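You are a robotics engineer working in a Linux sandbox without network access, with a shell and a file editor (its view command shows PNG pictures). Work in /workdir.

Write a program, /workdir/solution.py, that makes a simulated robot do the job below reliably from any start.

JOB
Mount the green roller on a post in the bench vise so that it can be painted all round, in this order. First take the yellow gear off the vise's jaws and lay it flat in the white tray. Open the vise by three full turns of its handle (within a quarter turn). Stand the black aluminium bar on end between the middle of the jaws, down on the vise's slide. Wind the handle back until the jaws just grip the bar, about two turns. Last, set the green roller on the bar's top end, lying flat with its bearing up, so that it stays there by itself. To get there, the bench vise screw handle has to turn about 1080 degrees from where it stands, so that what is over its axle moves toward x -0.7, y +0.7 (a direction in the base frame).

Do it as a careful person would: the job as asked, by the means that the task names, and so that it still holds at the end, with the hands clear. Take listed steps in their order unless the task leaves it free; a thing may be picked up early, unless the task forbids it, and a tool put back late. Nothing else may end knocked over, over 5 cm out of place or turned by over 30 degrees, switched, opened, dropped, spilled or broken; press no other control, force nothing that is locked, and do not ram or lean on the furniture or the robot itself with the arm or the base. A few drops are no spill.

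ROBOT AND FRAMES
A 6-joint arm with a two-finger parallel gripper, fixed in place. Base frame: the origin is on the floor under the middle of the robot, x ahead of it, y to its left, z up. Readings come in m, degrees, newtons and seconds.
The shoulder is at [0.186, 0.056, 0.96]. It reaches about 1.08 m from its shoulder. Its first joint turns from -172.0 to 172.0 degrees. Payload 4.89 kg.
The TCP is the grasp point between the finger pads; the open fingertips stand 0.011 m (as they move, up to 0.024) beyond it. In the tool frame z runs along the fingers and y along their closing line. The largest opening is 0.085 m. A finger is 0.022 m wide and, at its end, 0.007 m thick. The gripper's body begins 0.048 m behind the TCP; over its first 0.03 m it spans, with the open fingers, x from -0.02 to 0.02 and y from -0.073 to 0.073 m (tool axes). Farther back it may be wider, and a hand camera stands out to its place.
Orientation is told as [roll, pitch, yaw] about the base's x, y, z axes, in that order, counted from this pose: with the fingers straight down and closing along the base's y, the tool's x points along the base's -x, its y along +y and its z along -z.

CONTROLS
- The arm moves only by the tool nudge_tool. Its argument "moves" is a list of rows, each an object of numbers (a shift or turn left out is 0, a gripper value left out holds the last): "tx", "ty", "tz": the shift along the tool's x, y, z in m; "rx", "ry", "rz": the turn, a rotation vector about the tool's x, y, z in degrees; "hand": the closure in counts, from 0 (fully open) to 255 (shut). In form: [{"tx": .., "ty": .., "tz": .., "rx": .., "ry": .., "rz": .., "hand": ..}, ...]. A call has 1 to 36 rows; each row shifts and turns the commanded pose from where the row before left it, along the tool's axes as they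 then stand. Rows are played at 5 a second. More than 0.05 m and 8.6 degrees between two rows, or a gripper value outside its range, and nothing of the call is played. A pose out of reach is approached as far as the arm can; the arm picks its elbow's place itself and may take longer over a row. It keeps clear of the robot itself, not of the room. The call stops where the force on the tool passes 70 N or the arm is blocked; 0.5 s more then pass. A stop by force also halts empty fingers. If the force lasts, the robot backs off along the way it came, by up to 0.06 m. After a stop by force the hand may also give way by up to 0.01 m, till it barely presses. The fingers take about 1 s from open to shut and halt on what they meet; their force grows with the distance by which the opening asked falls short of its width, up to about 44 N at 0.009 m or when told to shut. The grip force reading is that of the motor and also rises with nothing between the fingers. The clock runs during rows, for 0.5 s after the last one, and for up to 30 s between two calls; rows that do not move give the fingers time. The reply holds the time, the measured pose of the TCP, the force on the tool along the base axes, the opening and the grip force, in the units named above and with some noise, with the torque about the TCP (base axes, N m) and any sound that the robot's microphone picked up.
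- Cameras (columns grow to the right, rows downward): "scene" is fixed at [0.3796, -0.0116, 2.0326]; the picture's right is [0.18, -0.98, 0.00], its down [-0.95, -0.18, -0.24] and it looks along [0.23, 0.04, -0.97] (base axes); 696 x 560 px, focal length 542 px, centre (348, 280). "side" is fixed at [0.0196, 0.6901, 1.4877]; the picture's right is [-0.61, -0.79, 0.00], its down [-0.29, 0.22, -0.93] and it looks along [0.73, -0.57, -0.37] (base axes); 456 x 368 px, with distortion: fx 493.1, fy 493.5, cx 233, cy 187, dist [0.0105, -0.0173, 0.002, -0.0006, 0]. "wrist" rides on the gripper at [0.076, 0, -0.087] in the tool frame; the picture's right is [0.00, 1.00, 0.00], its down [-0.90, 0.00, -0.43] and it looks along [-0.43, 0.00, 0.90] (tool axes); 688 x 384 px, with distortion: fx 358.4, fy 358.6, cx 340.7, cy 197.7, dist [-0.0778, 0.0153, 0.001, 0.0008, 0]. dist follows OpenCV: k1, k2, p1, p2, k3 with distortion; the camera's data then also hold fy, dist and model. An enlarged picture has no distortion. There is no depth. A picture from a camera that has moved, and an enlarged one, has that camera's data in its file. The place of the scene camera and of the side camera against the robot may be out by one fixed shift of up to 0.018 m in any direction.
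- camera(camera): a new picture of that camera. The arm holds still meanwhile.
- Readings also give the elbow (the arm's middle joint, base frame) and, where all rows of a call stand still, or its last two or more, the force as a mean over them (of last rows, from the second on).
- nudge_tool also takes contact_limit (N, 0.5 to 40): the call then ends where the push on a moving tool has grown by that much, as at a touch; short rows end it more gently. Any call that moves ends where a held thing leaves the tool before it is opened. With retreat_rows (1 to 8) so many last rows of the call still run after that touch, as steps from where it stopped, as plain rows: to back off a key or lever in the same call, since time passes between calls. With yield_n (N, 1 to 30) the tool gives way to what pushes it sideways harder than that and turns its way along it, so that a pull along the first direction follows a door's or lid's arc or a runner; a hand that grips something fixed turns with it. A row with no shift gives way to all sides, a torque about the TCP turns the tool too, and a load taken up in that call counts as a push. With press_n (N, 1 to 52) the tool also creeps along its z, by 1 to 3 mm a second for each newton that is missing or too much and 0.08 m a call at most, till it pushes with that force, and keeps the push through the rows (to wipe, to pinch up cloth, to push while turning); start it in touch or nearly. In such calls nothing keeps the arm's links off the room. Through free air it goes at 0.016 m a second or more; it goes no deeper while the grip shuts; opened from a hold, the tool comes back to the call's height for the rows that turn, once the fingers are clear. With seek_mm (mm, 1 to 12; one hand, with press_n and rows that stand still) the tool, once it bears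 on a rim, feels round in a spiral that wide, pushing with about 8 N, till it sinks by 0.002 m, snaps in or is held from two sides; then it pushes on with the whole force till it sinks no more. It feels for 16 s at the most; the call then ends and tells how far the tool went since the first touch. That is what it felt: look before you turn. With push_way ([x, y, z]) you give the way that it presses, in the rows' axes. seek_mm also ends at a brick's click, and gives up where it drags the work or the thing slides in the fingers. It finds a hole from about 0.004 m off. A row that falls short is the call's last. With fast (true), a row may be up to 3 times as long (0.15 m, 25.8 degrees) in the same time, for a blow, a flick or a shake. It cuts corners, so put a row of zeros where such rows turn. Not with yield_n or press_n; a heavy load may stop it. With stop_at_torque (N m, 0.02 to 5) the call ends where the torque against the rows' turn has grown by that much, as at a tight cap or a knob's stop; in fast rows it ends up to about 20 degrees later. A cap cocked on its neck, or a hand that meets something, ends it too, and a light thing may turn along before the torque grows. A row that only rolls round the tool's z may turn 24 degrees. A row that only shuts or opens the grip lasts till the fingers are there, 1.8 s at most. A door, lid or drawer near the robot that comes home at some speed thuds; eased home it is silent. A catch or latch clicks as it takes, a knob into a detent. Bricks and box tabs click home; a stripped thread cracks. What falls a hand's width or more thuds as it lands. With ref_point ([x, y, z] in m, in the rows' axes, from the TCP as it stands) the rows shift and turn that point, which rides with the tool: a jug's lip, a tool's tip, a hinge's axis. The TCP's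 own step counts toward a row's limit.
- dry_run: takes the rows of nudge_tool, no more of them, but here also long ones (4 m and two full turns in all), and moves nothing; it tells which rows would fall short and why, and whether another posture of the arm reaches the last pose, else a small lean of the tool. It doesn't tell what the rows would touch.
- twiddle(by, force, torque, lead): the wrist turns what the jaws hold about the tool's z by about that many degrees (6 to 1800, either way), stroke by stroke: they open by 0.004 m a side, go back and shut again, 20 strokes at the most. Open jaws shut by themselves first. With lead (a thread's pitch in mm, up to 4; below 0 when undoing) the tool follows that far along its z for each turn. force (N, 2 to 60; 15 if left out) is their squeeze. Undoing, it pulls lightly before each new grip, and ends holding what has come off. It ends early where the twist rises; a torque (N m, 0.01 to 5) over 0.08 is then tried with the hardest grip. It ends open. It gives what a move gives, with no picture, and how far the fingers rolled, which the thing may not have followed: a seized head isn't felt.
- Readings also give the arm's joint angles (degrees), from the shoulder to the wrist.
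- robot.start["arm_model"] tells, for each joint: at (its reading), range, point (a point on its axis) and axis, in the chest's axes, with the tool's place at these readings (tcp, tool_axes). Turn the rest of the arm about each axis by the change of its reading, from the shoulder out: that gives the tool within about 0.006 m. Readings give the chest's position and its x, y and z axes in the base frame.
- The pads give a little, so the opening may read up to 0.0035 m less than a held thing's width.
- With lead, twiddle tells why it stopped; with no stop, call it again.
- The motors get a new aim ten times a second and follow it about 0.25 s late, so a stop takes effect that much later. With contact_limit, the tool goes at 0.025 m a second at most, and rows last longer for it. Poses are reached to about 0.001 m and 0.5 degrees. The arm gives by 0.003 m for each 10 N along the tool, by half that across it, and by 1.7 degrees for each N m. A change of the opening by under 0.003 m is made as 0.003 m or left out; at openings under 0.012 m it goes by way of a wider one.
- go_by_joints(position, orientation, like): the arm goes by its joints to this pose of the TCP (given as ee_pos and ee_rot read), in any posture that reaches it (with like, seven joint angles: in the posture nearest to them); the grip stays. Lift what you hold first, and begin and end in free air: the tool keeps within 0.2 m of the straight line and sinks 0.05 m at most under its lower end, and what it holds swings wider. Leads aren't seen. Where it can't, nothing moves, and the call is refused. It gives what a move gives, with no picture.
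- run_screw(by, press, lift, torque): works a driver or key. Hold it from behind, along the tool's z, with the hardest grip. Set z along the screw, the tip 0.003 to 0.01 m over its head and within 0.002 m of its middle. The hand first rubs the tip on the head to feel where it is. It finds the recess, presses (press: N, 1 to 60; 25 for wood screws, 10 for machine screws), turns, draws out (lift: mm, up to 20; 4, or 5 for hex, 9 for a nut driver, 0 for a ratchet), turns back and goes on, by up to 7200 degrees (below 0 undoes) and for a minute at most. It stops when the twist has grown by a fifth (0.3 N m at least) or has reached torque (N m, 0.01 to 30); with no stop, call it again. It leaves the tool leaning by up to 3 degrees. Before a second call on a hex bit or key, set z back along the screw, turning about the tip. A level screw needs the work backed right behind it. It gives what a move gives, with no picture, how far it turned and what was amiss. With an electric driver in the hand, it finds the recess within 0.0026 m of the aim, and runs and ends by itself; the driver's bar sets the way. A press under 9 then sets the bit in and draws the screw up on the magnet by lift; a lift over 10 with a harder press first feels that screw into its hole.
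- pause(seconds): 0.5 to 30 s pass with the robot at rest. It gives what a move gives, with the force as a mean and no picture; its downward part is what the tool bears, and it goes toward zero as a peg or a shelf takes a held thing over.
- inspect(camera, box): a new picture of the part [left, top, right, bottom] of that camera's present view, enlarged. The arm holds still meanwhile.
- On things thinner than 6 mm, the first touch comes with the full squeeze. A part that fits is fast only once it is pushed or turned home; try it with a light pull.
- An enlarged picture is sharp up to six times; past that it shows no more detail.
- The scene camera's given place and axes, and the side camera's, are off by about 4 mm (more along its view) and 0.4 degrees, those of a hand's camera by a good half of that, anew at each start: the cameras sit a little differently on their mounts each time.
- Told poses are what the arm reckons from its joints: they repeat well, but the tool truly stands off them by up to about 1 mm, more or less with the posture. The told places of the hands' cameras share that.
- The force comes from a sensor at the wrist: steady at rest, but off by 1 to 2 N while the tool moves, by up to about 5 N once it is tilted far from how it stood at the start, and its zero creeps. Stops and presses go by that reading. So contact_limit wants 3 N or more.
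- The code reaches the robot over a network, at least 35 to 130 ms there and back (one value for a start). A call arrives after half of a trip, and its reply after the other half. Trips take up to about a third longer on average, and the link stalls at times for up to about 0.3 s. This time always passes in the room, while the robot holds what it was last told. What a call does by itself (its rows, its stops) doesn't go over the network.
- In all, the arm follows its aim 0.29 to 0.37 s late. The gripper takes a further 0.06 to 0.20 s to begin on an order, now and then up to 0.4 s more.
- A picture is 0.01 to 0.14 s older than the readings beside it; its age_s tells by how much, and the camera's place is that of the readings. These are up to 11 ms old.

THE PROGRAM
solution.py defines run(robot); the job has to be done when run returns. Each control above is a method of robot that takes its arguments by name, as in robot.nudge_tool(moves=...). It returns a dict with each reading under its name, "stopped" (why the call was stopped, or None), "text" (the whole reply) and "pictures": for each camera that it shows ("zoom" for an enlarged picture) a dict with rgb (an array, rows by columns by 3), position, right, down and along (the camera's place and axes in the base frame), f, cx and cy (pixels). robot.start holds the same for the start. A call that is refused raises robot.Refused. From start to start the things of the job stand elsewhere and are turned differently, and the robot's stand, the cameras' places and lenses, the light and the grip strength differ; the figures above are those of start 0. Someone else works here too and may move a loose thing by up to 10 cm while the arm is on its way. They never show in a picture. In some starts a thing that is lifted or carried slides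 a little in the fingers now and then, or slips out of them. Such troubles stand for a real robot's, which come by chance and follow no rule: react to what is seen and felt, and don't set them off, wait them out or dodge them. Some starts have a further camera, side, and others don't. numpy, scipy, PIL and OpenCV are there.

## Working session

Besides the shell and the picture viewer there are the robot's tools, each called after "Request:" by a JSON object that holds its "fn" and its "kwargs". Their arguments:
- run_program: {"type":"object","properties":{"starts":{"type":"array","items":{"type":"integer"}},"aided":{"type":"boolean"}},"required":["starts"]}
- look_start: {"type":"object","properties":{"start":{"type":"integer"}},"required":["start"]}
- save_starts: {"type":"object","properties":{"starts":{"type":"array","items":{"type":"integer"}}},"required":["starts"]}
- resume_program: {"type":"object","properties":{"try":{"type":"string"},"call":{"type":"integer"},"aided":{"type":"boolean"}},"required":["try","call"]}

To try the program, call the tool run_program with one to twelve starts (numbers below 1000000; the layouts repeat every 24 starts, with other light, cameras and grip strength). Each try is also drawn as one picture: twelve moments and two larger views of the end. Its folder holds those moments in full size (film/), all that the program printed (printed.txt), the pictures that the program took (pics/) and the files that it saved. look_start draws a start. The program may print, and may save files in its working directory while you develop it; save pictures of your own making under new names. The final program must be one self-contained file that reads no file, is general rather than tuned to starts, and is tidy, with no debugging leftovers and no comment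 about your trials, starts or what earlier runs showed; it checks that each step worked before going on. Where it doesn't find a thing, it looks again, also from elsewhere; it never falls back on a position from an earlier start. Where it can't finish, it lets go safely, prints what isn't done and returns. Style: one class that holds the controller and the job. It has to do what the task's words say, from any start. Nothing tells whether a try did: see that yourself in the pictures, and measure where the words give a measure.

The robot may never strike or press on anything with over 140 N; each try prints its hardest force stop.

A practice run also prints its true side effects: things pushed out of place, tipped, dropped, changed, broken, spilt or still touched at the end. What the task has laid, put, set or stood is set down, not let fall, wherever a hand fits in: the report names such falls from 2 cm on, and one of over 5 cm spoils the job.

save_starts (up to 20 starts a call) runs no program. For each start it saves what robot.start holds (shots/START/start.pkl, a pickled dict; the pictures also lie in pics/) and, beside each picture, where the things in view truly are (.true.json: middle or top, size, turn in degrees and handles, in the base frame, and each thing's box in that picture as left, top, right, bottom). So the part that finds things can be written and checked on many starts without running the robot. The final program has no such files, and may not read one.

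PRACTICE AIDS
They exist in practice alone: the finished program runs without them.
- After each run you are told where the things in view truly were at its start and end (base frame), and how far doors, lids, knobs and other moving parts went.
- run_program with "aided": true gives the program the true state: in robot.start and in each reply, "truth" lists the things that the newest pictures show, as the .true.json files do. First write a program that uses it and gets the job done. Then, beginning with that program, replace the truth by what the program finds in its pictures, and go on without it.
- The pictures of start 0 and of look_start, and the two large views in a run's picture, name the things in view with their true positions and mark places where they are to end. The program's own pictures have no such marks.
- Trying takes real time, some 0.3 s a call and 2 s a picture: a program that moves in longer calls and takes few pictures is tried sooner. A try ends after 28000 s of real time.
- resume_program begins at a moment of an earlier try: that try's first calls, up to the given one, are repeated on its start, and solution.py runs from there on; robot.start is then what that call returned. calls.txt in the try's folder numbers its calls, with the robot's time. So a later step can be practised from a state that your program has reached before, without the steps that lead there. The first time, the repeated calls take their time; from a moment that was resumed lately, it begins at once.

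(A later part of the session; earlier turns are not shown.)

```bash
cd /workdir && cat src/e_see.py
```

```text
    # -------------------------------------------------------------------- seeing

    def look(self, camera="wrist"):
        """A new picture, with maps of how much each pixel looks like each thing; the robot itself is blanked."""
        view = dict(self.robot.camera(camera=camera)["pictures"][camera], camera=camera, pose=np.eye(4))
        view["pose"][:3] = np.transpose([view[key] for key in ("right", "down", "along", "position")])
        red, green, blue = cv2.split(cv2.GaussianBlur(np.float32(view["rgb"]) / 255, (0, 0), 0.7))
        total = red + green + blue + 0.1
        light = total / np.percentile(total, 85)
        yellow = np.clip(12 * (green - blue - np.abs(red - green)) / total - 0.6, 0, 1)
        size = int(0.006 * view["f"] / max(view["position"][2] - self.BENCH_Z, 0.12)) * 2 + 3
        thin_lines = cv2.morphologyEx(light, cv2.MORPH_TOPHAT, np.ones((size, size)))
        view["maps"] = {"gear": 2 * yellow,
                        "roller": np.clip(20 * (green - np.maximum(red, blue)) / total - 0.6, 0, 2) * (1 - yellow),
                        "bar": -2.5 * np.log(light),
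                        "shade": -2 * light,
                        "vise": np.where(yellow < 0.3, 2.5 * np.log(blue + 0.05), np.nan),
                        "tray": np.where(light > 0.4, 15 * thin_lines, np.nan)}
        beads = [self.place(self.tool, self.hand_beads(self.opening))]
        beads = np.vstack(beads + self.arm_beads(self.links(self.joints)) * (camera != "wrist"))
        depths = self.apply(np.linalg.inv(self.eye(view)), beads[:, :3])[:, 2]
        hidden = np.zeros(light.shape, np.uint8)
        for pixel, radius, depth in zip(self.project(view, beads[:, :3]), beads[:, 3], depths):
            if depth > radius + 0.02:
                cv2.circle(hidden, tuple(map(int, pixel)), int(view["f"] * (radius + 0.001) / depth) + 1, 1, -1)
        for likeness in view["maps"].values():
            likeness[hidden > 0] = np.nan
        return view

    def eye(self, view):
        return np.linalg.inv(self.vise) @ view["pose"] @ self.mounts[view["camera"]]

    def project(self, view, points):
        """The pixels at which points appear; far outside the picture for points behind the camera."""
        local = self.apply(np.linalg.inv(self.eye(view)), points)
        x, y = np.moveaxis(local[..., :2] / np.maximum(local[..., 2:], 1e-4), -1, 0).clip(-3, 3)
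        k1, k2, p1, p2, k3 = view.get("dist", np.zeros(5))
        r = np.minimum(x * x + y * y, 2)
        gain = 1 + r * (k1 + r * (k2 + r * k3))
        x, y = x * gain + 2 * p1 * x * y + p2 * (r + 2 * x * x), y * gain + p1 * (r + 2 * y * y) + 2 * p2 * x * y
        return np.stack([view["cx"] + view["f"] * x, view["cy"] + view.get("fy", view["f"]) * y], -1) - 0.5

    def sample(self, view, name, points):
        """How much each point looks like the named thing; not a number where it is not seen."""
        column, row = np.moveaxis(self.project(view, points), -1, 0)
        return map_coordinates(view["maps"][name], [row, column], order=1, cval=np.nan)

    def in_sight(self, eyes, points, name):
        """Whether nothing but the named thing stands between each point and the camera's pose."""
        rays = eyes[..., :3, 3] - points
        rays /= np.linalg.norm(rays, axis=1)[:, None]
        track = points[..., None, :] + np.geomspace(0.005, 0.2, 14)[:, None] * rays[:, None]
        return self.distance(np.pad(track, ((0, 0), (0, 0), (0, 1))), (name,)) > 0

    @staticmethod
    def edges(segments, spacing=0.002):
        """An outline: rows of (point, normal) along segments given as (end, end, normal)."""
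        rows = []
        for a, b, normal in segments:
            count = int(np.linalg.norm(np.subtract(b, a)) / spacing) + 1
            points = a + np.outer(np.arange(0.5, count) / count, np.subtract(b, a))
            rows.append(np.c_[points, np.tile(normal / np.linalg.norm(normal), (count, 1))])
        return np.vstack(rows)

    def rectangle(self, middle, half, corner, spacing=0.002):
        """The outline of a level rectangle without its corners."""
        (x, y), (inner_x, inner_y) = half, np.subtract(half, corner)
        outline = self.edges([((s * x, -inner_y, 0), (s * x, inner_y, 0), (s, 0, 0)) for s in (-1, 1)]
                             + [((-inner_x, s * y, 0), (inner_x, s * y, 0), (0, s, 0)) for s in (-1, 1)], spacing)
        return outline + (*middle, 0, 0, 0)

    def vise_outline(self):
        """The edges of the bright anvil and of the bench top."""
        bench = [((-0.55, -0.0506, self.BENCH_Z), (-0.13, -0.0506, self.BENCH_Z), (0, -1, 0)),
                 ((0.049, 0.06, self.BENCH_Z), (0.049, 0.28, self.BENCH_Z), (1, 0, 0))]
        return np.vstack([self.rectangle((-0.1094, 0, 0.9826), (0.0263, 0.0253), 0.004, 0.0015), self.edges(bench, 0.005)])

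    def plate_outline(self):
        """The edges of the fixed jaw plate's bright top."""
        return self.rectangle((-self.PLATE / 2, 0, self.JAW_Z - 0.0005), (self.PLATE / 2, 0.045), 0.0025)

    def bearing_outline(self):
        """The edges between the dark and the bright rings of the roller's bearing, with normals toward the bright."""
        ring = self.turn(2, np.arange(0, 360, 12))[:, :3, 0]
        return np.vstack([np.c_[radius * ring + (0, 0, self.BEARING_TOP), side * ring]
                          for radius, side in zip(self.BEARING_RINGS, (-1, 1, -1, 1))])

    def outline(self, name, view, pose):
        """The silhouette of a thing in its own frame; of the tray, the rim, with normals that point inward."""
        if name == "tray":
            return self.rectangle((0, 0, self.TRAY_HEIGHT), self.TRAY_HALF - 0.0014, 0.012) * (1, 1, 1, -1, -1, 1)
        if name == "bar":
            corners = np.array(list(itertools.product((-0.5, 0.5), repeat=3)))
            corners *= self.BAR_LENGTH, self.BAR_WIDTH, self.BAR_WIDTH
        else:
            radius, *heights = self.disc(name)
            radius -= self.TOOTH_DEPTH / 2 * (name == "gear")
            corners = self.apply(self.turn(2, np.arange(0, 360, 10)), [(radius, 0, z) for z in heights]).reshape(-1, 3)
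        pixels = np.float32(self.project(view, self.apply(pose, corners)))
        hull = corners[cv2.convexHull(pixels, returnPoints=False)[:, 0]]
        eye = (np.linalg.inv(pose) @ self.eye(view))[:3, 3]
        ends = np.roll(hull, -1, 0)
        normals = np.cross(ends - hull, eye - hull)
        normals *= np.sign(((hull - corners.mean(0)) * normals).sum(1))[:, None]
        outline = self.edges(zip(hull, ends, normals))
        if name == "roller" and eye[2] > self.BEARING_TOP:
            outline = np.vstack([outline, self.bearing_outline()[:30]])
        return outline[self.in_sight(self.eye(view), self.apply(pose, outline[:, :3]) + (0, 0, 0.002), name)]

    def contrast(self, view, name, outline, poses, width):
        """For each pose and outline point, how much more the inside looks like the thing than the outside."""
        depth = np.linalg.norm(self.apply(poses.reshape(-1, 4, 4)[0], outline[:1, :3]) - self.eye(view)[:3, 3])
        step = max(width, depth / view["f"]) * outline[:, 3:]
        inner, outer = (self.sample(view, name, self.apply(poses, outline[:, :3] + side * step))
                        for side in ((0, 2) if name == "tray" else (-1, 1)))
        return np.tanh(inner - outer)

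    def fit(self, views, name, pose, steps, outline=None, count=2):
        """Climb from the pose to where the outline fits best; gives that pose and how well it fits, up to 1.

        The steps, `count` to each side and then ever finer, lead along x, y, z and about x, y, z of the thing.
        """
        grid = self.grid(*(step * np.arange(-count, count + 1) if step else [0] for step in steps)).T
        width = first_width = 1.5 * max(steps[:3])
        while width > 0.0002:
            outlines = [self.outline(name, view, pose) if outline is None else outline for view in views]
            poses = pose @ self.motion(grid[:, :3], grid[:, 3:])
            scores = sum(np.nansum(self.contrast(view, name, edges, poses, width), -1)
                         for view, edges in zip(views, outlines))
            pose = poses[np.argmax(scores - 1e-3 * np.abs(grid).sum(1))]
            grid, width = 0.6 * grid, 0.6 * width
        found = np.concatenate([self.contrast(view, name, edges, pose, first_width) for view, edges in zip(views, outlines)])
        return pose, float(np.nansum(found) / max(np.isfinite(found).sum(), 0.6 * len(found)))

    def nearest_edges(self, view, name, outline, pose, reach):
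        """For outline points with an edge within `reach` pixels: the points, the edges' pixels and weighted normals."""
        pixels, beside = (self.project(view, self.apply(pose, outline[:, :3] + step * outline[:, 3:])) for step in (0, 1e-4))
        normals = (beside - pixels) / np.linalg.norm(beside - pixels, axis=1)[:, None].clip(1e-9)
        offsets = np.arange(-reach - 1, reach + 1.1, 0.5)
        column, row = np.moveaxis(pixels[:, None] + offsets[:, None] * normals[:, None], -1, 0)
        profiles = map_coordinates(view["maps"][name], [row, column], order=1, cval=np.nan)
        falls, offsets = np.nan_to_num(profiles[:, :-4] - profiles[:, 4:]), offsets[2:-2]
        peaks = (falls * np.exp(-0.5 * (offsets / reach) ** 2)).argmax(1)
        tops = falls[np.arange(len(falls)), peaks]
        around = np.abs(offsets - offsets[peaks, None]) <= 1.5
        weights = (falls - 0.5 * tops[:, None]).clip(1e-9) * around
        found = (tops > (0.1 if name == "shade" else 0.6)) & (falls != 0).all(1, where=around)
        edges = pixels + normals * (weights @ offsets / weights.sum(1))[:, None]
        return outline[found, :3], edges[found], (normals * np.tanh(2 * tops)[:, None])[found]

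    def snap(self, views, name, pose, spread, pivot=(0, 0, 0), reaches=(8, 5, 3, 3)):
        """Move a thing's outline onto the edges in the pictures, with as little change of its pose as will do.

        The spread tells how far it may well have gone along and about its x, y and z, turning about the pivot.
        """
        def moved(shares):
            move, spin = np.split(shares * spread, 2, -1)
            return pose @ self.motion(move + pivot, spin) @ self.shift(*np.negative(pivot))

        shares = np.zeros(6)
        for reach in np.repeat(reaches, 3):
            poses = moved(shares + 0.01 * np.eye(7, 6, -1))
            misfits = []
            for view in views:
                silhouette = self.outline(name, view, poses[0])
                marks = {"shade": silhouette} if name == "bar" else {name: silhouette, "shade": self.bearing_outline()}
                for likeness, outline in marks.items():
                    points, edges, normals = self.nearest_edges(view, likeness, outline, poses[0], reach)
                    misfits.append(((self.project(view, self.apply(poses, points)) - edges) * normals).sum(-1))
            misfit, *tried = np.hstack(misfits)
            slopes = (tried - misfit) / 0.01
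            weighted = slopes / (0.5 + (misfit / (0.3 * reach)) ** 2)
            shares -= np.linalg.solve(weighted @ slopes.T + 3 * np.eye(6), weighted @ misfit + 3 * shares)
        return moved(shares)

    def spot_vise(self, view):
        """The pose of the vise, from the yellow gear on its jaws and the edges round it, and how well it fits."""
        _, _, sizes, middles = cv2.connectedComponentsWithStats(np.uint8(view["maps"]["gear"] > 1))
        eye, outline = self.eye(view), self.vise_outline()
        dx, dy, spin = np.array(list(itertools.product(*[np.arange(-0.015, 0.016, 0.005)] * 2, range(0, 360, 3)))).T
        fits = [(np.eye(4), 0.0)]
        for blob in 1 + np.argsort(-sizes[1:, cv2.CC_STAT_AREA])[:3]:
            ray = eye[:3, :3] @ np.append((middles[blob] - (view["cx"], view["cy"])) / view["f"], 1)
            x, y, _ = eye[:3, 3] + ray * (self.JAW_Z + self.GEAR_DISC - eye[2, 3]) / ray[2]
            poses = self.shift(x + dx, y + dy) @ self.turn(2, spin)
            best = poses[np.nansum(self.contrast(view, "vise", outline, poses, 0.006), -1).argmax()]
            fits.append(self.fit([view], "vise", best, (0.003, 0.003, 0, 0, 0, 1.0), outline))
        return max(fits, key=lambda fit: fit[1])

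    def calibrate(self, views):
        """Settle the vise's pose, and how the hand's camera sits on its mount, from differently turned views."""
        outline, first = np.vstack([self.vise_outline(), self.plate_outline()]), self.vise
        marks = outline[::8, :3]
        spread = np.array([0.02, 0.02, 2.0, 0.002, 0.002, 0.005, 0.3, 0.3, 0.3])

        def adopt(shares):
            x = shares * spread
            self.vise = first @ self.shift(x[0], x[1]) @ self.turn(2, x[2])
            self.mounts["wrist"] = self.motion(x[3:6], x[6:])

        def misfit(shares):
            adopt(shares)
            apart = [(self.project(view, marks) - pixels)[shown].ravel() for view, (pixels, shown) in zip(views, seen)]
            return np.concatenate([*apart, 2 * shares])

        for step in (0.002, 0.001, 0.0005):
            fits = [self.fit([view], "vise", np.eye(4), (step, step, step / 2, 0, 0, 200 * step),
                             outline[self.in_sight(self.eye(view), outline[:, :3], "gear")]) for view in views]
            seen = [(self.project(view, self.apply(pose, marks)), np.isfinite(self.sample(view, "vise", marks)))
                    for view, (pose, _) in zip(views, fits)]
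            adopt(least_squares(misfit, np.zeros(9)).x)
        return min(quality for _, quality in fits)

    def measure_gap(self, view):
        """The gap between the jaws, from the bright tops of their plates as seen from above."""
        places = np.arange(-0.004, 0.05, 0.0001)
        scores = np.nansum(self.contrast(view, "vise", self.plate_outline(), self.shift(places), 0.001), 1)
        fixed, moving = (places[part][scores[part].argmax()] for part in (places < 0.004, places > 0.012))
        return moving - fixed - self.PLATE

    def measure_post(self, view):
        """The pose of the bar as it stands on the slide, and how well its sides and its top end fit."""
        pose = self.fit([view], "bar", self.standing_bar(90), (0, 0.001, 0, 0, 0, 0))[0]
        top, half, away = -self.BAR_LENGTH / 2, self.BAR_WIDTH / 2, -np.sign(self.eye(view)[1, 3])
        top_edges = self.edges([((top, -half, z), (top, half, z), (0, 0, away)) for z in (-half, half)], 0.001)
        return self.fit([view], "bar", pose, (0, 0, 0.0005, 0, 0, 0), top_edges, 24)

    def resting_places(self, name):
        """Points at which a thing may lie: on the bench, and a disc also in the tray, on the vise or on the post."""
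        tops = [(self.BENCH_Z + self.BAR_WIDTH / 2 * (name == "bar"), (-0.95, 0.049), (-0.05, 0.23))]
        if name in ("gear", "roller"):
            tops += [(self.SLIDE_Z, (self.jaw_gap - 0.2175, -0.15), (-0.017, 0.017)),
                     (0.983, (-0.136, -0.10), (-0.025, 0.025)),
                     (self.JAW_Z, (-0.025, self.jaw_gap + 0.025), (-0.045, 0.045))]
            if self.post is not None:
                x, y, z = self.post
                tops.append((z, (x - 0.008, x + 0.009), (y - 0.008, y + 0.009)))
        points = np.vstack([self.grid(np.arange(*xs, 0.004), np.arange(*ys, 0.004), [z]).T for z, xs, ys in tops])
        if name != "tray" and "tray" in self.things:
            points[self.in_tray(points), 2] += self.TRAY_FLOOR
        return points

    def in_tray(self, points):
        local = self.apply(np.linalg.inv(self.things["tray"]), points)
        return (np.abs(local) < (*self.TRAY_HALF, self.TRAY_HEIGHT)).all(-1)

    def search(self, name, view):
        """The pose of a thing that lies anywhere in the picture, and how well it fits."""
        points = self.resting_places(name)
        if name == "tray":
            outline, width, spins = self.outline(name, view, None)[::6], 0.004, np.arange(0, 180, 5)
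            body = np.array([(0, 0, 0.03, 0.045)])
            points = points[np.isfinite(self.sample(view, name, points))]
        elif name == "bar":
            outline, width, spins = self.rectangle((0, 0, 0), (0.062, 0.013), 0.005, 0.008), 0.010, np.arange(0, 180, 8)
            body = self.beads([((-0.05, 0, 0), (0.05, 0, 0), 0.009)])
            points = points[self.sample(view, name, points) > 0.8]
        else:
            ring = self.turn(2, np.arange(0, 360, 20))[:, :3, 0]
            outline, width, spins = np.c_[0.026 * ring + (0, 0, 0.006), ring], 0.009, [0]
            body = np.array([(0, 0, 0.023, 0.02)])
            points = points[self.sample(view, name, points[:, None] + 0.016 * ring[::3] + (0, 0, 0.008)).mean(1) > 1]
        skip = ("bench", name) if name == "bar" else ("bench", *self.things)

        def freedom(poses):
            return np.interp(self.distance(self.place(poses, body), skip), (-0.005, 0.0, 0.012), (0, 0.6, 1))

        points = points[self.distance(self.place(self.shift(*points.T), body[len(body) // 2][None]), skip) > -0.003]
        points = points[self.in_sight(self.eye(view), points + (0, 0, 0.02), name)]
        if len(points) == 0:
            return None, 0.0
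        poses = (self.shift(*points.T)[:, None] @ self.turn(2, spins)).reshape(-1, 4, 4)
        scores = np.nansum(self.contrast(view, name, outline, poses, width), 1)
        best = np.argsort(-scores)[:3000]
        poses = poses[best[np.argsort(-scores[best] * freedom(poses[best]))]]
        fits = []
        while len(poses) and len(fits) < 3:
            fits.append(self.refine(name, [view], poses[0]))
            poses = poses[np.linalg.norm(poses[:, :3, 3] - poses[0, :3, 3], axis=1) > 0.02]
        pose, quality = max(fits, key=lambda fit: fit[1] * freedom(fit[0]))
        supported = np.linalg.norm(points - pose[:3, 3], axis=1).min() < 0.006
        return pose, quality * (supported and freedom(pose) > 0)

    def refine(self, name, views, pose):
        steps = np.array([0.002, 0.002, 0, 0, 0, 2.0 * (name in ("bar", "tray"))])
        pose, quality = self.fit(views, name, pose, steps)
        if name == "bar":
            groove = self.rectangle((0, 0, self.BAR_WIDTH / 2), (self.BAR_LENGTH / 2, 0.0032), 0.003)
            for fine, count in (((0, 0.0006, 0, 0, 0, 0.6), 12), ((0.0006, 0, 0, 0, 0, 0), 50)):
                outline = np.vstack([self.outline(name, views[0], pose), groove])
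                pose, quality = self.fit(views, name, pose, fine, outline, count)
            pose = self.snap(views, name, pose, steps / 2, reaches=(2, 2))
        return pose, quality
```

```bash
cd /workdir && cat src/f_job.py
```

```text
    # ------------------------------------------------------------------- finding

    def look_at(self, point, name=None, tilt=25, headings=range(0, 360, 15), distance=0.22, roll=None):
        """Look at the point from a new place, with the fingers near that tilt; at 25 the camera looks straight down."""
        heading, lean, distance = self.grid(headings, (0, -10, 10, -20, 20, -35, 33, -50), (distance, distance + 0.06))
        poses = self.viewpoint(self.attitude(heading, tilt + lean), point, distance)
        joints = self.solve_joints(poses)[0]
        cost = np.abs(lean) / 8 + 10 * distance + self.strain(joints) + np.abs(joints - self.joints).sum(1) / 150
        for vantage in self.vantages:
            cost += np.exp(-np.linalg.norm(poses[:, :3, 3] - vantage, axis=1) / 0.03)
        if roll is not None:
            cost += np.abs(joints[:, 5] - roll) / 20
        cost += 10 * ~self.in_sight(poses @ self.shift(*self.CAMERA_AT), np.add(point, (0, 0, 0.02)), name)
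        if not self.held and self.opening < self.FULL_OPENING - 0.003:
            self.set_hand(self.FULL_OPENING)
        cost[self.room_at(poses, self.opening, self.held) < 0.03] = np.inf
        if np.isinf(cost.min()):
            return self.look()
        self.travel(poses[cost.argmin()])
        self.vantages.append(self.tool[:3, 3])
        return self.look()

    def survey(self):
        """Find the vise from afar and measure it from near by; then find the loose things."""
        for aside in (0.12, -0.24, 0.12):
            scene = self.look("scene")
            from_afar, quality = self.spot_vise(scene)
            if quality > self.GOOD_FIT["vise"]:
                break
            self.move(self.tool @ self.shift(y=aside), contact_limit=10)
        else:
            raise RuntimeError("the vise is not to be seen")
        self.vise = from_afar
        self.glimpse(scene)
        views = []
        for roll in np.copysign(1, self.joints[5]) * np.array([110, 0, -110, -55, 55]):
            view = self.look_at((-0.05, 0, 1.0), "gear", 15, distance=0.29, roll=roll)
            pose, quality = self.fit([view], "vise", np.eye(4), (0.005, 0.005, 0, 0, 0, 0.4), self.vise_outline(), 5)
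            if quality > self.GOOD_FIT["vise"]:
                self.vise = self.vise @ pose
                views.append(view)
            if len(views) == 3:
                break
        if len(views) < 2:
            raise RuntimeError("the vise cannot be made out from near by")
        self.calibrate(views)
        self.mounts["scene"] = np.linalg.inv(scene["pose"]) @ self.vise @ np.linalg.inv(from_afar) @ scene["pose"]
        for name in ("bar", "roller", "tray"):
            if name == "tray" or name not in self.things:
                self.find(name)

    def glimpse(self, scene):
        """Note roughly where the loose things lie."""
        for name in ("tray", "gear", "roller", "bar"):
            pose, quality = self.search(name, scene)
            if quality > 0.35:
                self.things[name] = pose

    def places_to_look(self, name):
        """Where a thing was last, where the scene camera sees it, and then all along the bench."""
        if name in self.things:
            yield self.things[name][:3, 3]
        for x, y in ((-0.02, 0.10), (-0.22, 0.0), (-0.42, 0.0), (-0.62, 0.0), (-0.05, -0.04)):
            pose, quality = self.search(name, self.look("scene"))
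            if quality > 0.3:
                yield pose[:3, 3]
            yield np.array([x, y, self.BENCH_Z])

    def find(self, name):
        """Measure from near by where a thing lies."""
        for point in self.places_to_look(name):
            for _ in range(2):
                pose, quality = self.search(name, self.look_at(point, name))
                if quality < self.GOOD_FIT[name]:
                    break
                self.things[name] = pose
                if np.linalg.norm(pose[:3, 3] - point) < 0.05:
                    return pose
                point = pose[:3, 3]
        raise RuntimeError(f"the {name} is not to be found")

    def measure_lie(self, name):
        """Note how a fallen disc lies, which may lean or be upside down, and where it has pushed its neighbours."""
        level = self.things[name]
        views = [self.look_at(level[:3, 3], name, 0, range(side, side + 61, 15)) for side in (0, 120, 240)]
        for other in {"bar", "roller"} - {name}:
            if np.linalg.norm((self.things[other] - level)[:3, 3]) < 0.12:
                del self.things[name]
                pose, quality = self.search(other, views[0])
                self.things[name] = level
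                if quality > self.GOOD_FIT[other] and np.linalg.norm((self.things[other] - pose)[:3, 3]) < 0.06:
                    self.things[other] = pose
        rim = self.fit(views, name, level @ self.shift(z=0.005), (0.003, 0.003, 0.005, 10, 10, 0))[0]
        rim = rim @ self.shift(z=self.disc(name)[1])
        middle = self.apply(rim, self.grid(*[np.arange(-0.006, 0.007, 0.0015)] * 2, [self.GEAR_HEIGHT]).T)
        shows_hole = np.nanmedian([np.ptp(self.sample(view, "bar", middle)) for view in views]) > 1
        if name == "gear":
            self.gear_on_hub = not shows_hole
        elif not shows_hole:
            raise RuntimeError("the roller lies upside down")
        pose = rim @ self.shift(z=-self.disc(name)[1])
        lies_level = pose[2, 2] > np.cos(np.radians(7)) and abs(pose[2, 3] - level[2, 3]) < 0.005
        self.things[name] = self.shift(*pose[:2, 3], level[2, 3]) if lies_level else pose

    def has_moved(self, name):
        """Whether a thing no longer shows at its place to the hand's camera, where that stands now."""
        view, noted = self.look(), self.things[name]
        pose, quality = self.refine(name, [view], noted)
        if quality < self.GOOD_FIT[name] and (quality < 0.25 or self.search(name, view)[1] > quality + 0.15):
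            return True
        move, spin = self.difference(noted, pose)
        return np.linalg.norm(move) > (0.008 if name == "tray" else 0.005) or np.linalg.norm(spin) > 5

    def has_slid(self):
        """Whether the load has slid or turned between the pads; if so, its new seat is noted."""
        name, grip = self.held
        views, seen, reaches = [self.look()], self.tool @ grip, (12, 8, 5, 3, 3)
        if name == "roller":
            seen, reaches = self.fit(views, "shade", seen, (0.0007, 0, 0, 0, 2, 0), self.bearing_outline(), 15)[0], (3, 3, 2)
        pads = self.apply(np.linalg.inv(grip), [(0, 0, 0.015)])[0]
        seen = self.snap(views, name, seen, np.array([0.003, 0.001, 0.003, 0, 6, 1]), pads, reaches)
        move, spin = self.difference(self.tool @ grip, seen)
        move[1] = spin[0] = spin[2] = 0
        if np.linalg.norm(move) < 0.0035 and abs(spin[1]) < (1.5 if name == "bar" else 5):
            return False
        self.held = name, grip @ self.motion(move, spin)
        return True

    # ------------------------------------------------------------------ handling

    def widest(self, pose, name):
        """The opening, wide if there is room, with which the fingers come down round a thing or leave it."""
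        for spare in (0.012, 0.008, 0.005):
            opening = self.grip_opening(name, spare)
            if self.room_along(self.shift(z=np.array([0.002, 0.015, 0.035])) @ pose, opening, skip=(name,)) > 0.002:
                return opening
        return self.grip_opening(name, 0.003)

    def rise(self):
        self.move(self.shift(z=0.04) @ self.tool, step=0.01)

    def plan_transfer(self, name):
        """A grasp, the way for the load, the tool's pose at its end, and whether that is the thing's goal."""
        direct = self.plan_bar() if name == "bar" else self.plan_disc(name, *self.spots(name))
        plan = direct or (name in self.upset and name != "bar" and self.plan_disc(name, *self.free_spots(name)))
        if plan:
            grasp, release = plan
            return grasp, self.way(grasp, release, (name, np.linalg.inv(grasp) @ self.things[name])), release, bool(direct)
        plan = name == "bar" and self.plan_bar_shift()
        if plan:
            return plan[0], self.shift(z=0.004) @ self.line(plan, 0.008), plan[1], False
        raise RuntimeError(f"the arm cannot bring the {name} from where it lies to its place")

    def take(self, name):
        """Find a thing and grip it; gives the rest of what `plan_transfer` gives."""
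        last_place = np.full(3, np.inf)
        for _ in range(6):
            place = self.find(name)[:3, 3]
            lay_still, last_place = np.linalg.norm(place - last_place) < 0.003, place
            if name in self.upset and name != "bar":
                self.measure_lie(name)
            grasp, *rest = self.plan_transfer(name)
            opening = self.widest(grasp, name)
            self.set_hand(opening)
            self.travel(self.shift(z=0.035) @ grasp)
            if not lay_still and self.has_moved(name):
                continue
            self.move(grasp, step=0.005, contact_limit=8)
            if np.linalg.norm((self.tool - grasp)[:3, 3]) < 0.004:
                self.set_hand(0)
                if abs(self.opening - self.width(name)) < 0.005:
                    spin = 0 if name == "bar" else self.yaw(np.linalg.inv(self.things[name]) @ grasp, 1) - 90
                    self.held = name, np.linalg.inv(grasp) @ self.things[name] @ self.turn(2, spin)
                    self.upset.discard(name)
                    return rest
                self.set_hand(opening)
            self.upset.add(name)
            self.rise()
        raise RuntimeError(f"the fingers get no hold of the {name}")

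    def has_lost_load(self):
        """Whether the load has slipped out; if so, it is noted as lying below the hand, and the hand rises."""
        name, grip = self.held
        if self.opening > self.width(name) - 0.007 and "left the tool" not in (self.reading["stopped"] or ""):
            return False
        self.things[name] = self.shift(*(self.tool @ grip)[:2, 3], self.BENCH_Z)
        self.held = None
        self.upset.add(name)
        self.reading = self.robot.pause(seconds=1.5)
        self.rise()
        return True

    def lower(self, release):
        """Lower the load till it rests on something; whether that is at the height that was meant."""
        if self.tool[2, 3] > release[2, 3] + 0.008:
            self.move(self.shift(z=0.006) @ release, step=0.005, contact_limit=5)
            if self.has_lost_load():
                return False
        height = np.inf
        for _ in range(8):
            touched = self.move(self.shift(z=-0.008) @ release, step=0.0008, contact_limit=3.5)
            if self.has_lost_load() or not touched:
                return False
            before, height = height, self.tool[2, 3] - release[2, 3]
            if height < 0.001 or before - height < 0.0008:
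                return height < 0.018
        return False

    def let_go(self):
        name, grip = self.held
        self.things[name], self.held = self.tool @ grip, None
        self.set_hand(self.widest(self.tool, name))
        self.rise()

    def deliver(self, path, release, to_goal):
        """Bring the load along the path and set it down, minding slides; whether it was set down at its goal."""
        name = self.held[0]
        for attempt in range(8):
            stopped = self.move(path[0], step=0.012) or self.play(path[1:])
            if self.has_lost_load():
                return False
            if name == "gear":
                astray = to_goal and attempt == 0 and self.has_moved("tray")
                if astray:
                    self.find("tray")
            else:
                astray = to_goal and self.has_slid()
            if not stopped and not astray:
                if self.lower(release):
                    self.let_go()
                    return to_goal
                if not self.held:
                    return False
                self.move(path[-1], step=0.012)
                if name == "gear":
                    self.find("tray")
            plan = to_goal and attempt < 5 and self.plan_release(*self.goals(name))
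            to_goal = bool(plan)
            plan = plan or self.plan_release(*self.parking_places(name))
            if not plan:
                break
            path, release = plan
        raise RuntimeError(f"the {name} cannot be set down")

    def bring(self, name, is_placed):
        """Take a thing to its goal, and again if it slips out on the way or does not stay there."""
        for _ in range(6):
            if self.deliver(*self.take(name)) and is_placed():
                return
        raise RuntimeError(f"the {name} does not stay in its place")

    # ---------------------------------------------------------------- the handle

    def wind(self, end):
        """Push the handle round to the angle with the shut fingers, which stay at it."""
        sense = np.sign(end - self.handle_angle)
        first, last = self.handle_angle - 25 * sense, end - self.FINGER_LAG * sense
        angles = np.linspace(first, last, int(abs(last - first) / 10) + 2)
        self.set_hand(0)
        self.travel(self.crank_poses(self.style, first, 0.04))
        stopped = (self.move(self.crank_poses(self.style, first), step=0.005, contact_limit=8)
                   or self.play(self.crank_poses(self.style, angles[1:])))
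        if stopped:
            raise RuntimeError(f"the handle cannot be wound ({stopped})")
        self.handle_angle = end

    def leave_handle(self, sense):
        angle = self.handle_angle - (self.FINGER_LAG + 8) * sense
        self.move(self.crank_poses(self.style, angle), self.crank_poses(self.style, angle, 0.04))

    def push_on_handle(self, angle):
        """Close the vise to the angle; gives the force on the fingers as they rest there."""
        self.play(self.crank_poses(self.style, np.full(5, angle + self.FINGER_LAG)))
        self.handle_angle = angle
        return self.vise[:3, :3].T @ self.reading["contact_force"]

    def look_at_gap(self):
        return self.measure_gap(self.look_at((self.jaw_gap / 2, 0, self.JAW_Z)))

    # ------------------------------------------------------------------- the job

    def clear_jaws(self):
        self.bring("gear", lambda: self.in_tray(self.find("gear")[None, :3, 3])[0])

    def open_vise(self):
        self.style, gap = self.plan_crank(), self.look_at_gap()
        for _ in range(3):
            sense = np.sign(1080 - self.handle_angle)
            self.wind(1080)
            self.leave_handle(sense)
            turned = 360 * (self.look_at_gap() - gap) / self.PITCH
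            if abs(turned - 1080) < 150:
                return
            self.handle_angle = turned
        raise RuntimeError("the jaws do not follow the handle")

    def bar_stands(self):
        """Whether the bar is seen to stand on the slide between the middle of the jaws; its place is noted."""
        for tilt in (-5, -25):
            view = self.look_at((self.jaw_gap / 2, 0, self.JAW_Z), "bar", tilt, (82, 90, 98, 262, 270, 278))
            pose, quality = self.measure_post(view)
            if quality > 0.2:
                self.things["bar"], self.post = pose, pose[:3, 3] + (0, 0, self.BAR_LENGTH / 2)
                return True
        return False

    def stand_bar(self):
        self.bring("bar", self.bar_stands)

    def close_vise(self):
        touch = 360 * (self.BAR_WIDTH - self.first_gap) / self.PITCH
        self.wind(touch + 66)
        idle = np.median([self.push_on_handle(touch + ahead) for ahead in (60, 52, 44, 36, 28)], 0)
        pushes = [0.0, 0.0]
        for ahead in range(20, -101, -6):
            pushes.append((self.push_on_handle(touch + ahead) - idle) @ self.turn(0, touch + ahead)[:3, 1])
            gripped = pushes[-1] > 7 or (ahead < -24 and np.mean(pushes[-3:]) > 2)
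            if gripped:
                break
        self.leave_handle(-1)
        if not gripped or not self.bar_stands():
            raise RuntimeError("the jaws do not grip the bar")

    def mount_roller(self):
        self.bring("roller", lambda: np.linalg.norm(self.find("roller")[:3, 3] - self.post) < 0.009)

    def withdraw(self):
        """Set down what is still held, and take the hand away."""
        if self.held:
            plan = self.plan_release(*self.parking_places(self.held[0]))
            if plan:
                self.deliver(*plan, False)
        if self.held:
            self.move(self.shift(z=-0.3) @ self.tool, step=0.004, contact_limit=5)
            self.let_go()
        self.move(self.tool @ self.shift(z=-0.04), contact_limit=10)

    def run(self):
        steps = [("find the vise and the things", self.survey),
                 ("lay the gear in the tray", self.clear_jaws),
                 ("open the vise by three turns", self.open_vise),
                 ("stand the bar between the jaws", self.stand_bar),
                 ("wind the jaws onto the bar", self.close_vise),
                 ("set the roller on the bar", self.mount_roller)]
        try:
            while steps:
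                steps[0][1]()
                steps.pop(0)
            print("The roller is mounted on the bar.")
        except (RuntimeError, self.robot.Refused) as trouble:
            print(f"Stopped: {trouble}. Not done: {'; '.join(words for words, _ in steps)}.")
        try:
            self.withdraw()
        except (RuntimeError, self.robot.Refused) as trouble:
            print(f"The hand could not withdraw: {trouble}.")


def run(robot):
    ViseJob(robot).run()
```

```bash
cd /workdir && cat dev/droptest.py dev/logwrap.py dev/brief.py dev/pics.py dev/replay.py dev/ed.py; ls runs | tail -20; tail -5 solution.py
```

```text
# ---- development: drops on purpose
_run = run
def run(robot):
    rng = np.random.default_rng(int(1e4 * abs(robot.start["pictures"]["scene"]["position"][0])) + SEED)
    state = dict(job=None, armed=False, left=dict(DROPS), last=None, truth={})
    out = open('drops.txt', 'w')
    KEY = {"gear": "printed gear", "bar": "profile offcut", "roller": "printed roller"}
    class Dropper:
        def __getattr__(s, k):
            v = getattr(robot, k)
            if k not in ('nudge_tool', 'camera'): return v
            def call(**kw):
                j = state['job']
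                if k == 'nudge_tool' and state['armed'] and j.held and len(kw['moves']) == state['count'] and len(kw) == 1:
                    state['armed'] = False; name = j.held[0]; state['left'][name] -= 1
                    rows = kw['moves']; r = min(int(rng.choice(state['rows'])), len(rows) - 1); n = len(rows)
                    rows = rows[:r + 4]; rows[r]['hand'] = int(255 * (1 - (j.width(name) + 0.008) / 0.085))
                    reply = dict(v(moves=rows)); reply['stopped'] = 'the held thing left the tool (on purpose)'
                    print(f"\nDROP {name} row {r}/{n}", end=' ', file=out, flush=True); state['last'] = name; state['truth'].pop(KEY[name], None)
                    return reply
                reply = v(**kw)
                for t in reply.get('truth') or []: state['truth'][t['name']] = t
                return reply
            return call
    deliver, find, take = ViseJob.deliver, ViseJob.find, ViseJob.take
    def deliver2(j, path, release, to_goal):
        state['job'] = j; state['armed'] = to_goal and state['left'][j.held[0]] > 0
        if state['armed'] and j.held[0] == 'gear' and (j.tool @ j.held[1])[0, 3] < -0.1:
            j.move(path[0], step=0.012); back = j.shift(*(np.array([-0.2, 0.005, 1.01]) - (j.tool @ j.held[1])[:3, 3])) @ j.tool
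            back[:3, :3] = release[:3, :3]
            if j.room_at(back[None], j.opening, j.held)[0] > 0.005:
                state['armed'] = False; j.travel(back); state['armed'] = True
                if j.has_lost_load(): return False
                path, release = j.plan_release(*j.goals('gear'))
        load = (path @ j.held[1])[1:37, :3, 3]; state['count'] = len(load)
        state['rows'] = np.flatnonzero((load[:, 0] < -0.24) & (load[:, 0] > -0.50) & (load[:, 2] < 1.0))
        state['armed'] = state['armed'] and len(state['rows']) > 0 and len(load) > 5
        return deliver(j, path, release, to_goal)
    def tell(j, name):
        t = state['truth'].get(KEY[name])
        return 'unseen' if t is None else str((1000 * j.apply(np.linalg.inv(j.vise), [t['centre']])[0]).round().astype(int)) + f"t{t['tilt']}"
    def find2(j, name):
        try: pose = find(j, name)
        except RuntimeError:
            if state['last'] == name: print('true', tell(j, name), end=' ', file=out, flush=True)
            raise
        if state['last'] == name:
            print('true', tell(j, name), 'seen', (1000 * pose[:3, 3]).round().astype(int), f"t{np.degrees(np.arccos(np.clip(pose[2, 2], -1, 1))):.0f}", f"@{j.reading['time']:.0f}s", end=' ', file=out, flush=True); state['last'] = None
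        return pose
    lie = ViseJob.measure_lie
    def lie2(j, name):
        lie(j, name); p = j.things[name]
        print('lie', (1000 * (p @ j.shift(z=0.009))[:3, 3]).round().astype(int), f"t{np.degrees(np.arccos(np.clip(p[2, 2], -1, 1))):.0f}", 'HUBDOWN' * (j.gear_on_hub and name == 'gear'), 'vs', tell(j, name), end=' ', file=out, flush=True)
    ViseJob.measure_lie = lie2
    def take2(j, name):
        r = take(j, name); print('taken' + '' * r[-1] + '-aside' * (not r[-1]), end=' ', file=out, flush=True); return r
    ViseJob.deliver, ViseJob.find, ViseJob.take = deliver2, find2, take2
    def tolerant(step, then=None):
        inner = getattr(ViseJob, step)
        def outer(j):
            try: inner(j); print(step, 'OK', end=' ', file=out, flush=True)
            except RuntimeError as e:
                print('FAIL', e, end=' ', file=out, flush=True); j.withdraw()
                if then: then(j)
        setattr(ViseJob, step, outer)
    def no_bar(j): j.post = np.array([0.014, 0, 1.085]); state['left']['roller'] = 1
    tolerant('clear_jaws'); tolerant('stand_bar', no_bar); tolerant('mount_roller')
    ViseJob.close_vise = lambda j: None
    if not DROPS['bar'] + DROPS['roller']: ViseJob.open_vise = ViseJob.stand_bar = ViseJob.mount_roller = lambda j: None
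    _run(Dropper()); print(file=out); out.close()


# ---- development logging
def run(robot):
    import traceback, time, functools
    np.set_printoptions(precision=4, suppress=True, linewidth=200)
    f = open('log.txt', 'w'); depth = [0]
    def short(j, x):
        if isinstance(x, np.ndarray):
            if x.shape == (4, 4): return f"P{(1000*x[:3,3]).round(1)} y{j.yaw(x):.0f} t{np.degrees(np.arccos(np.clip(abs(x[2,2]),0,1))):.1f}"
            return str(x) if x.size < 8 else f"arr{x.shape}"
        if isinstance(x, dict): return x.get('camera', 'dict')
        if isinstance(x, (list, tuple)): return '(' + ', '.join(short(j, y) for y in x[:6]) + ')'
        if isinstance(x, float): return f"{x:.4g}"
        return 'fn' if callable(x) else str(x)[:45]
    class Counting:
        n = 0
        def __getattr__(s, k):
            v = getattr(robot, k)
            if k in ('nudge_tool', 'camera', 'pause', 'inspect'):
                def call(**kw):
                    Counting.n += 1; r = v(**kw)
                    if r.get('stopped'): print('  ' * depth[0], f"#{Counting.n} STOP", r['stopped'][:70], np.round(r['contact_force'], 1), r['finger_gap'], file=f)
                    if k != 'camera' and 'truth' in r: Counting.truth = r['truth']
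                    return r
                return call
            return v
    def wrap(name):
        inner = getattr(ViseJob, name)
        def outer(j, *a, **k):
            t = time.process_time(); depth[0] += 1; extra = ''
            try: r = inner(j, *a, **k)
            finally: depth[0] -= 1
            if name == 'refine' and depth[0] and job.in_search: return r
            if name in ('has_slid', 'take') and j.held: extra = f"grip {(1000*j.held[1][:3,3]).round(1)} load {short(j, j.tool @ j.held[1])} gap {j.opening:.4f} {j.reading['finger_force']}N"
            if name in ('calibrate',): extra = f"vise {short(j, j.vise)} {j.yaw(j.vise):.2f} mount {j.difference(np.eye(4), j.mounts['wrist'])}"
            if name in ('lower',): extra = f"dz {1000*(j.tool[2,3]-a[0][2,3]):.1f}"
            if name == 'push_on_handle': extra = f'ang {a[0]:.0f}'
            if name in ('bar_stands',): extra = f"post {j.post}"
            if name in ('look_at',): extra = f"tool {short(j, j.tool)}"
            if name in ('has_lost_load',) and not r: return r
            print('  ' * depth[0], f"#{Counting.n} [{j.reading['time']:.0f}] {name}", *[short(j, x) for x in a if not isinstance(x, (dict, list)) and name not in ('deliver','plan_release','push_on_handle','wind')], '->', short(j, r), extra, f"({time.process_time()-t:.1f}s)", file=f, flush=True)
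            return r
        setattr(ViseJob, name, outer)
    search = ViseJob.search
    def search2(j, *a):
        j.in_search = True
        try: return search(j, *a)
        finally: j.in_search = False
    ViseJob.search = search2; ViseJob.in_search = False
    for name in ('spot_vise calibrate search refine look_at find has_moved has_slid plan_transfer take has_lost_load lower deliver '
                 'plan_release plan_crank wind push_on_handle look_at_gap bar_stands measure_post').split(): wrap(name)
    job = ViseJob(Counting())
    try: job.run()
    except Exception: traceback.print_exc(file=f); print(traceback.format_exc()[-400:])
    f.close()
import sys,re,glob
sys.path.insert(0,'/workdir/dev')
from see import *
for run in sorted(glob.glob(f'/workdir/runs/{sys.argv[1]}_start*'),key=lambda r:int(r.split('start')[1])):
    i=int(run.split('start')[1]); L=open(run+'/log.txt').read().split('\n'); T=truth(i)[0]; out=[f'== {i}']
    push=[]
    for l in L:
        m=re.search(r'calibrate -> (\S+) vise P\[\s*(\S+)\s+(\S+).*t0.0 (\S+)',l)
        if m: out.append(f"cal {float(m[1]):.2f} err {float(m[2])-1000*T[0,3]:.1f},{float(m[3])-1000*T[1,3]:.1f},{ViseJob.wrap(float(m[4])-ViseJob.yaw(T)):.1f}")
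        m=re.search(r'push_on_handle -> \[(.*)\] ang (\S+)',l)
        if m: push.append([*map(float,m[1].split()),float(m[2])])
        m=re.search(r'measure_post .*, (\S+)\)',l)
        if m: out.append(f'post{float(m[1]):.2f}')
        m=re.search(r'look_at_gap -> (\S+)',l)
        if m: out.append(f'gap{1000*float(m[1]):.1f}')
        m=re.search(r'has_moved (\w+) -> True',l)
        if m: out.append('MOVED-'+m[1])
        if 'has_slid -> True' in l: out.append('slid')
        m=re.search(r'#(\d+).*has_lost_load -> True',l)
        if m: out.append('LOST#'+m[1])
        m=re.search(r'lower .*-> (\w+) dz (\S+)',l)
        if m: out.append(f'dz{m[2]}'+('' if m[1]=='True' else '!'))
        m=re.search(r'take (\w+) ->',l)
        if m: out.append('|'+m[1])
        if 'STOP' in l and 'changed by as much' not in l and 'left the tool' not in l: out.append('['+l.strip()[:70]+']')
        if 'bar_stands -> False' in l: out.append('NOTSTANDING')
    if push:
        push=np.array(push); push=((push[:,:3]-np.median(push[:5,:3],0))*ViseJob.turn(0,push[:,3])[:,:3,1]).sum(1)[5:]
    print(*out, '\n     push',*np.round(push,1))
import glob,re,sys,numpy as np,cv2
from PIL import Image
def timeline(run):
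    ts=[float(l.split()[1]) for l in open(f'/workdir/runs/{run}/calls.txt') if l.split()[-1]=='camera']
    fs=[f for f in sorted(glob.glob(f'/workdir/runs/{run}/pics/*.png'),key=lambda f:int(f.split('/')[-1].split('_')[0])) if '/000_' not in f]
    return list(zip(ts,fs))
def at(run,t,cam='wrist'): return min((x for x in timeline(run) if cam in x[1].split('/')[-1]),key=lambda x:abs(x[0]-t))[1]
def crops(items,out='/workdir/v/a.png',cols=4,box=(48,348,194,494),scale=1):
    ims=[]
    for f,label in items:
        im=np.array(Image.open(f).convert('RGB'))[box[0]:box[1],box[2]:box[3]].copy(); im=cv2.resize(im,None,fx=scale,fy=scale,interpolation=cv2.INTER_AREA)
        cv2.putText(im,label,(3,14),0,.45,(255,0,0),1); ims.append(im)
    while len(ims)%cols: ims.append(0*ims[0])
    Image.fromarray(np.vstack([np.hstack(ims[k:k+cols]) for k in range(0,len(ims),cols)])).save(out)
import sys,re; sys.path.insert(0,'/workdir/dev')
from see import *
def setup(run):
    i=int(run.split('start')[1]); j=job(i); L=open(f'runs/{run}/log.txt').read()
    m=re.search(r'calibrate -> (\S+) vise P\[\s*(\S+)\s+(\S+).*t0.0 (\S+) mount \(array\((.*?)\), array\((.*?)\)\)',L)
    j.vise=j.shift(float(m[2])/1000,float(m[3])/1000)@j.turn(2,float(m[4])); j.mounts['wrist']=j.motion(np.array(eval(m[5])),np.array(eval(m[6])))
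    fs=sorted(glob.glob(f'runs/{run}/pics/*_wrist.png'))[1:]
    return j,L,fs
def near(j,fs,p):
    best=[]
    for f in fs:
        c=json.load(open(f.replace('.png','.json')))
        r,dn,al,pp=(np.array(c[k]) for k in ('right','down','along','position'))
        z=-0.431*dn+0.902*al; z/=np.linalg.norm(z); R=np.c_[np.cross(r,z),r,z]
        best.append(np.linalg.norm(j.apply(np.linalg.inv(j.vise),[pp-R@j.CAMERA_AT])[0]-p))
    return fs[int(np.argmin(best))]
if __name__=='__main__':
  ims=[]
  for run in ('016_start3','016_start10','016_start5','016_start1'):
    j,L,fs=setup(run)
    for m in re.finditer(r'look_at \((\S+), 0, 1.042\) bar .*tool P\[\s*(\S+)\s+(\S+)\s+(\S+?)\s*\].*\n.*post \[\s*(\S+)\s+(\S+)',L):
        f=near(j,fs,np.array([float(m[k]) for k in (2,3,4)])/1000); v=wrist(j,f)
        j.handle_angle=(2*float(m[1])-.016)/.004*360
        pose=j.shift(float(m[5])-j.jaw_gap/2,float(m[6]))@j.standing_bar(90)
        o=j.outline('bar',v,pose); im=draw(j,v,j.apply(pose,o[:,:3]))
        c=j.project(v,pose[None,:3,3]+(0,0,.03))[0].astype(int)
        ims.append(cv2.resize(np.pad(im,((100,100),(0,0),(0,0)))[c[1]+20:c[1]+180,c[0]-75:c[0]+75],None,fx=2,fy=2))
  Image.fromarray(np.vstack([np.hstack(ims[:4]),np.hstack(ims[4:])])).save('v/a.png')
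def sub(f,a,b):
    f='/workdir/src/'+f+'.py'; s=open(f).read(); assert s.count(a)==1,(f,a,s.count(a)); open(f,'w').write(s.replace(a,b))
def swap(f,start,end,new):
    f='/workdir/src/'+f+'.py'; s=open(f).read(); assert s.count(start)==1 and s.count(end)==1,(s.count(start),s.count(end))
    open(f,'w').write(s[:s.index(start)]+new+s[s.index(end):])
016_start4
016_start5
016_start9
017_start11
017_start12
017_start13
017_start14
017_start15
017_start16
018_start17
018_start18
018_start19
018_start20
018_start21
018_start22
018_start23
019_start0
019_start2
019_start6
019_start7
    def no_bar(j): j.post = np.array([0.014, 0, 1.085]); state['left']['roller'] = 1
    tolerant('clear_jaws'); tolerant('stand_bar', no_bar); tolerant('mount_roller')
    ViseJob.close_vise = lambda j: None
    if not DROPS['bar'] + DROPS['roller']: ViseJob.open_vise = ViseJob.stand_bar = ViseJob.mount_roller = lambda j: None
    _run(Dropper()); print(file=out); out.close()
```

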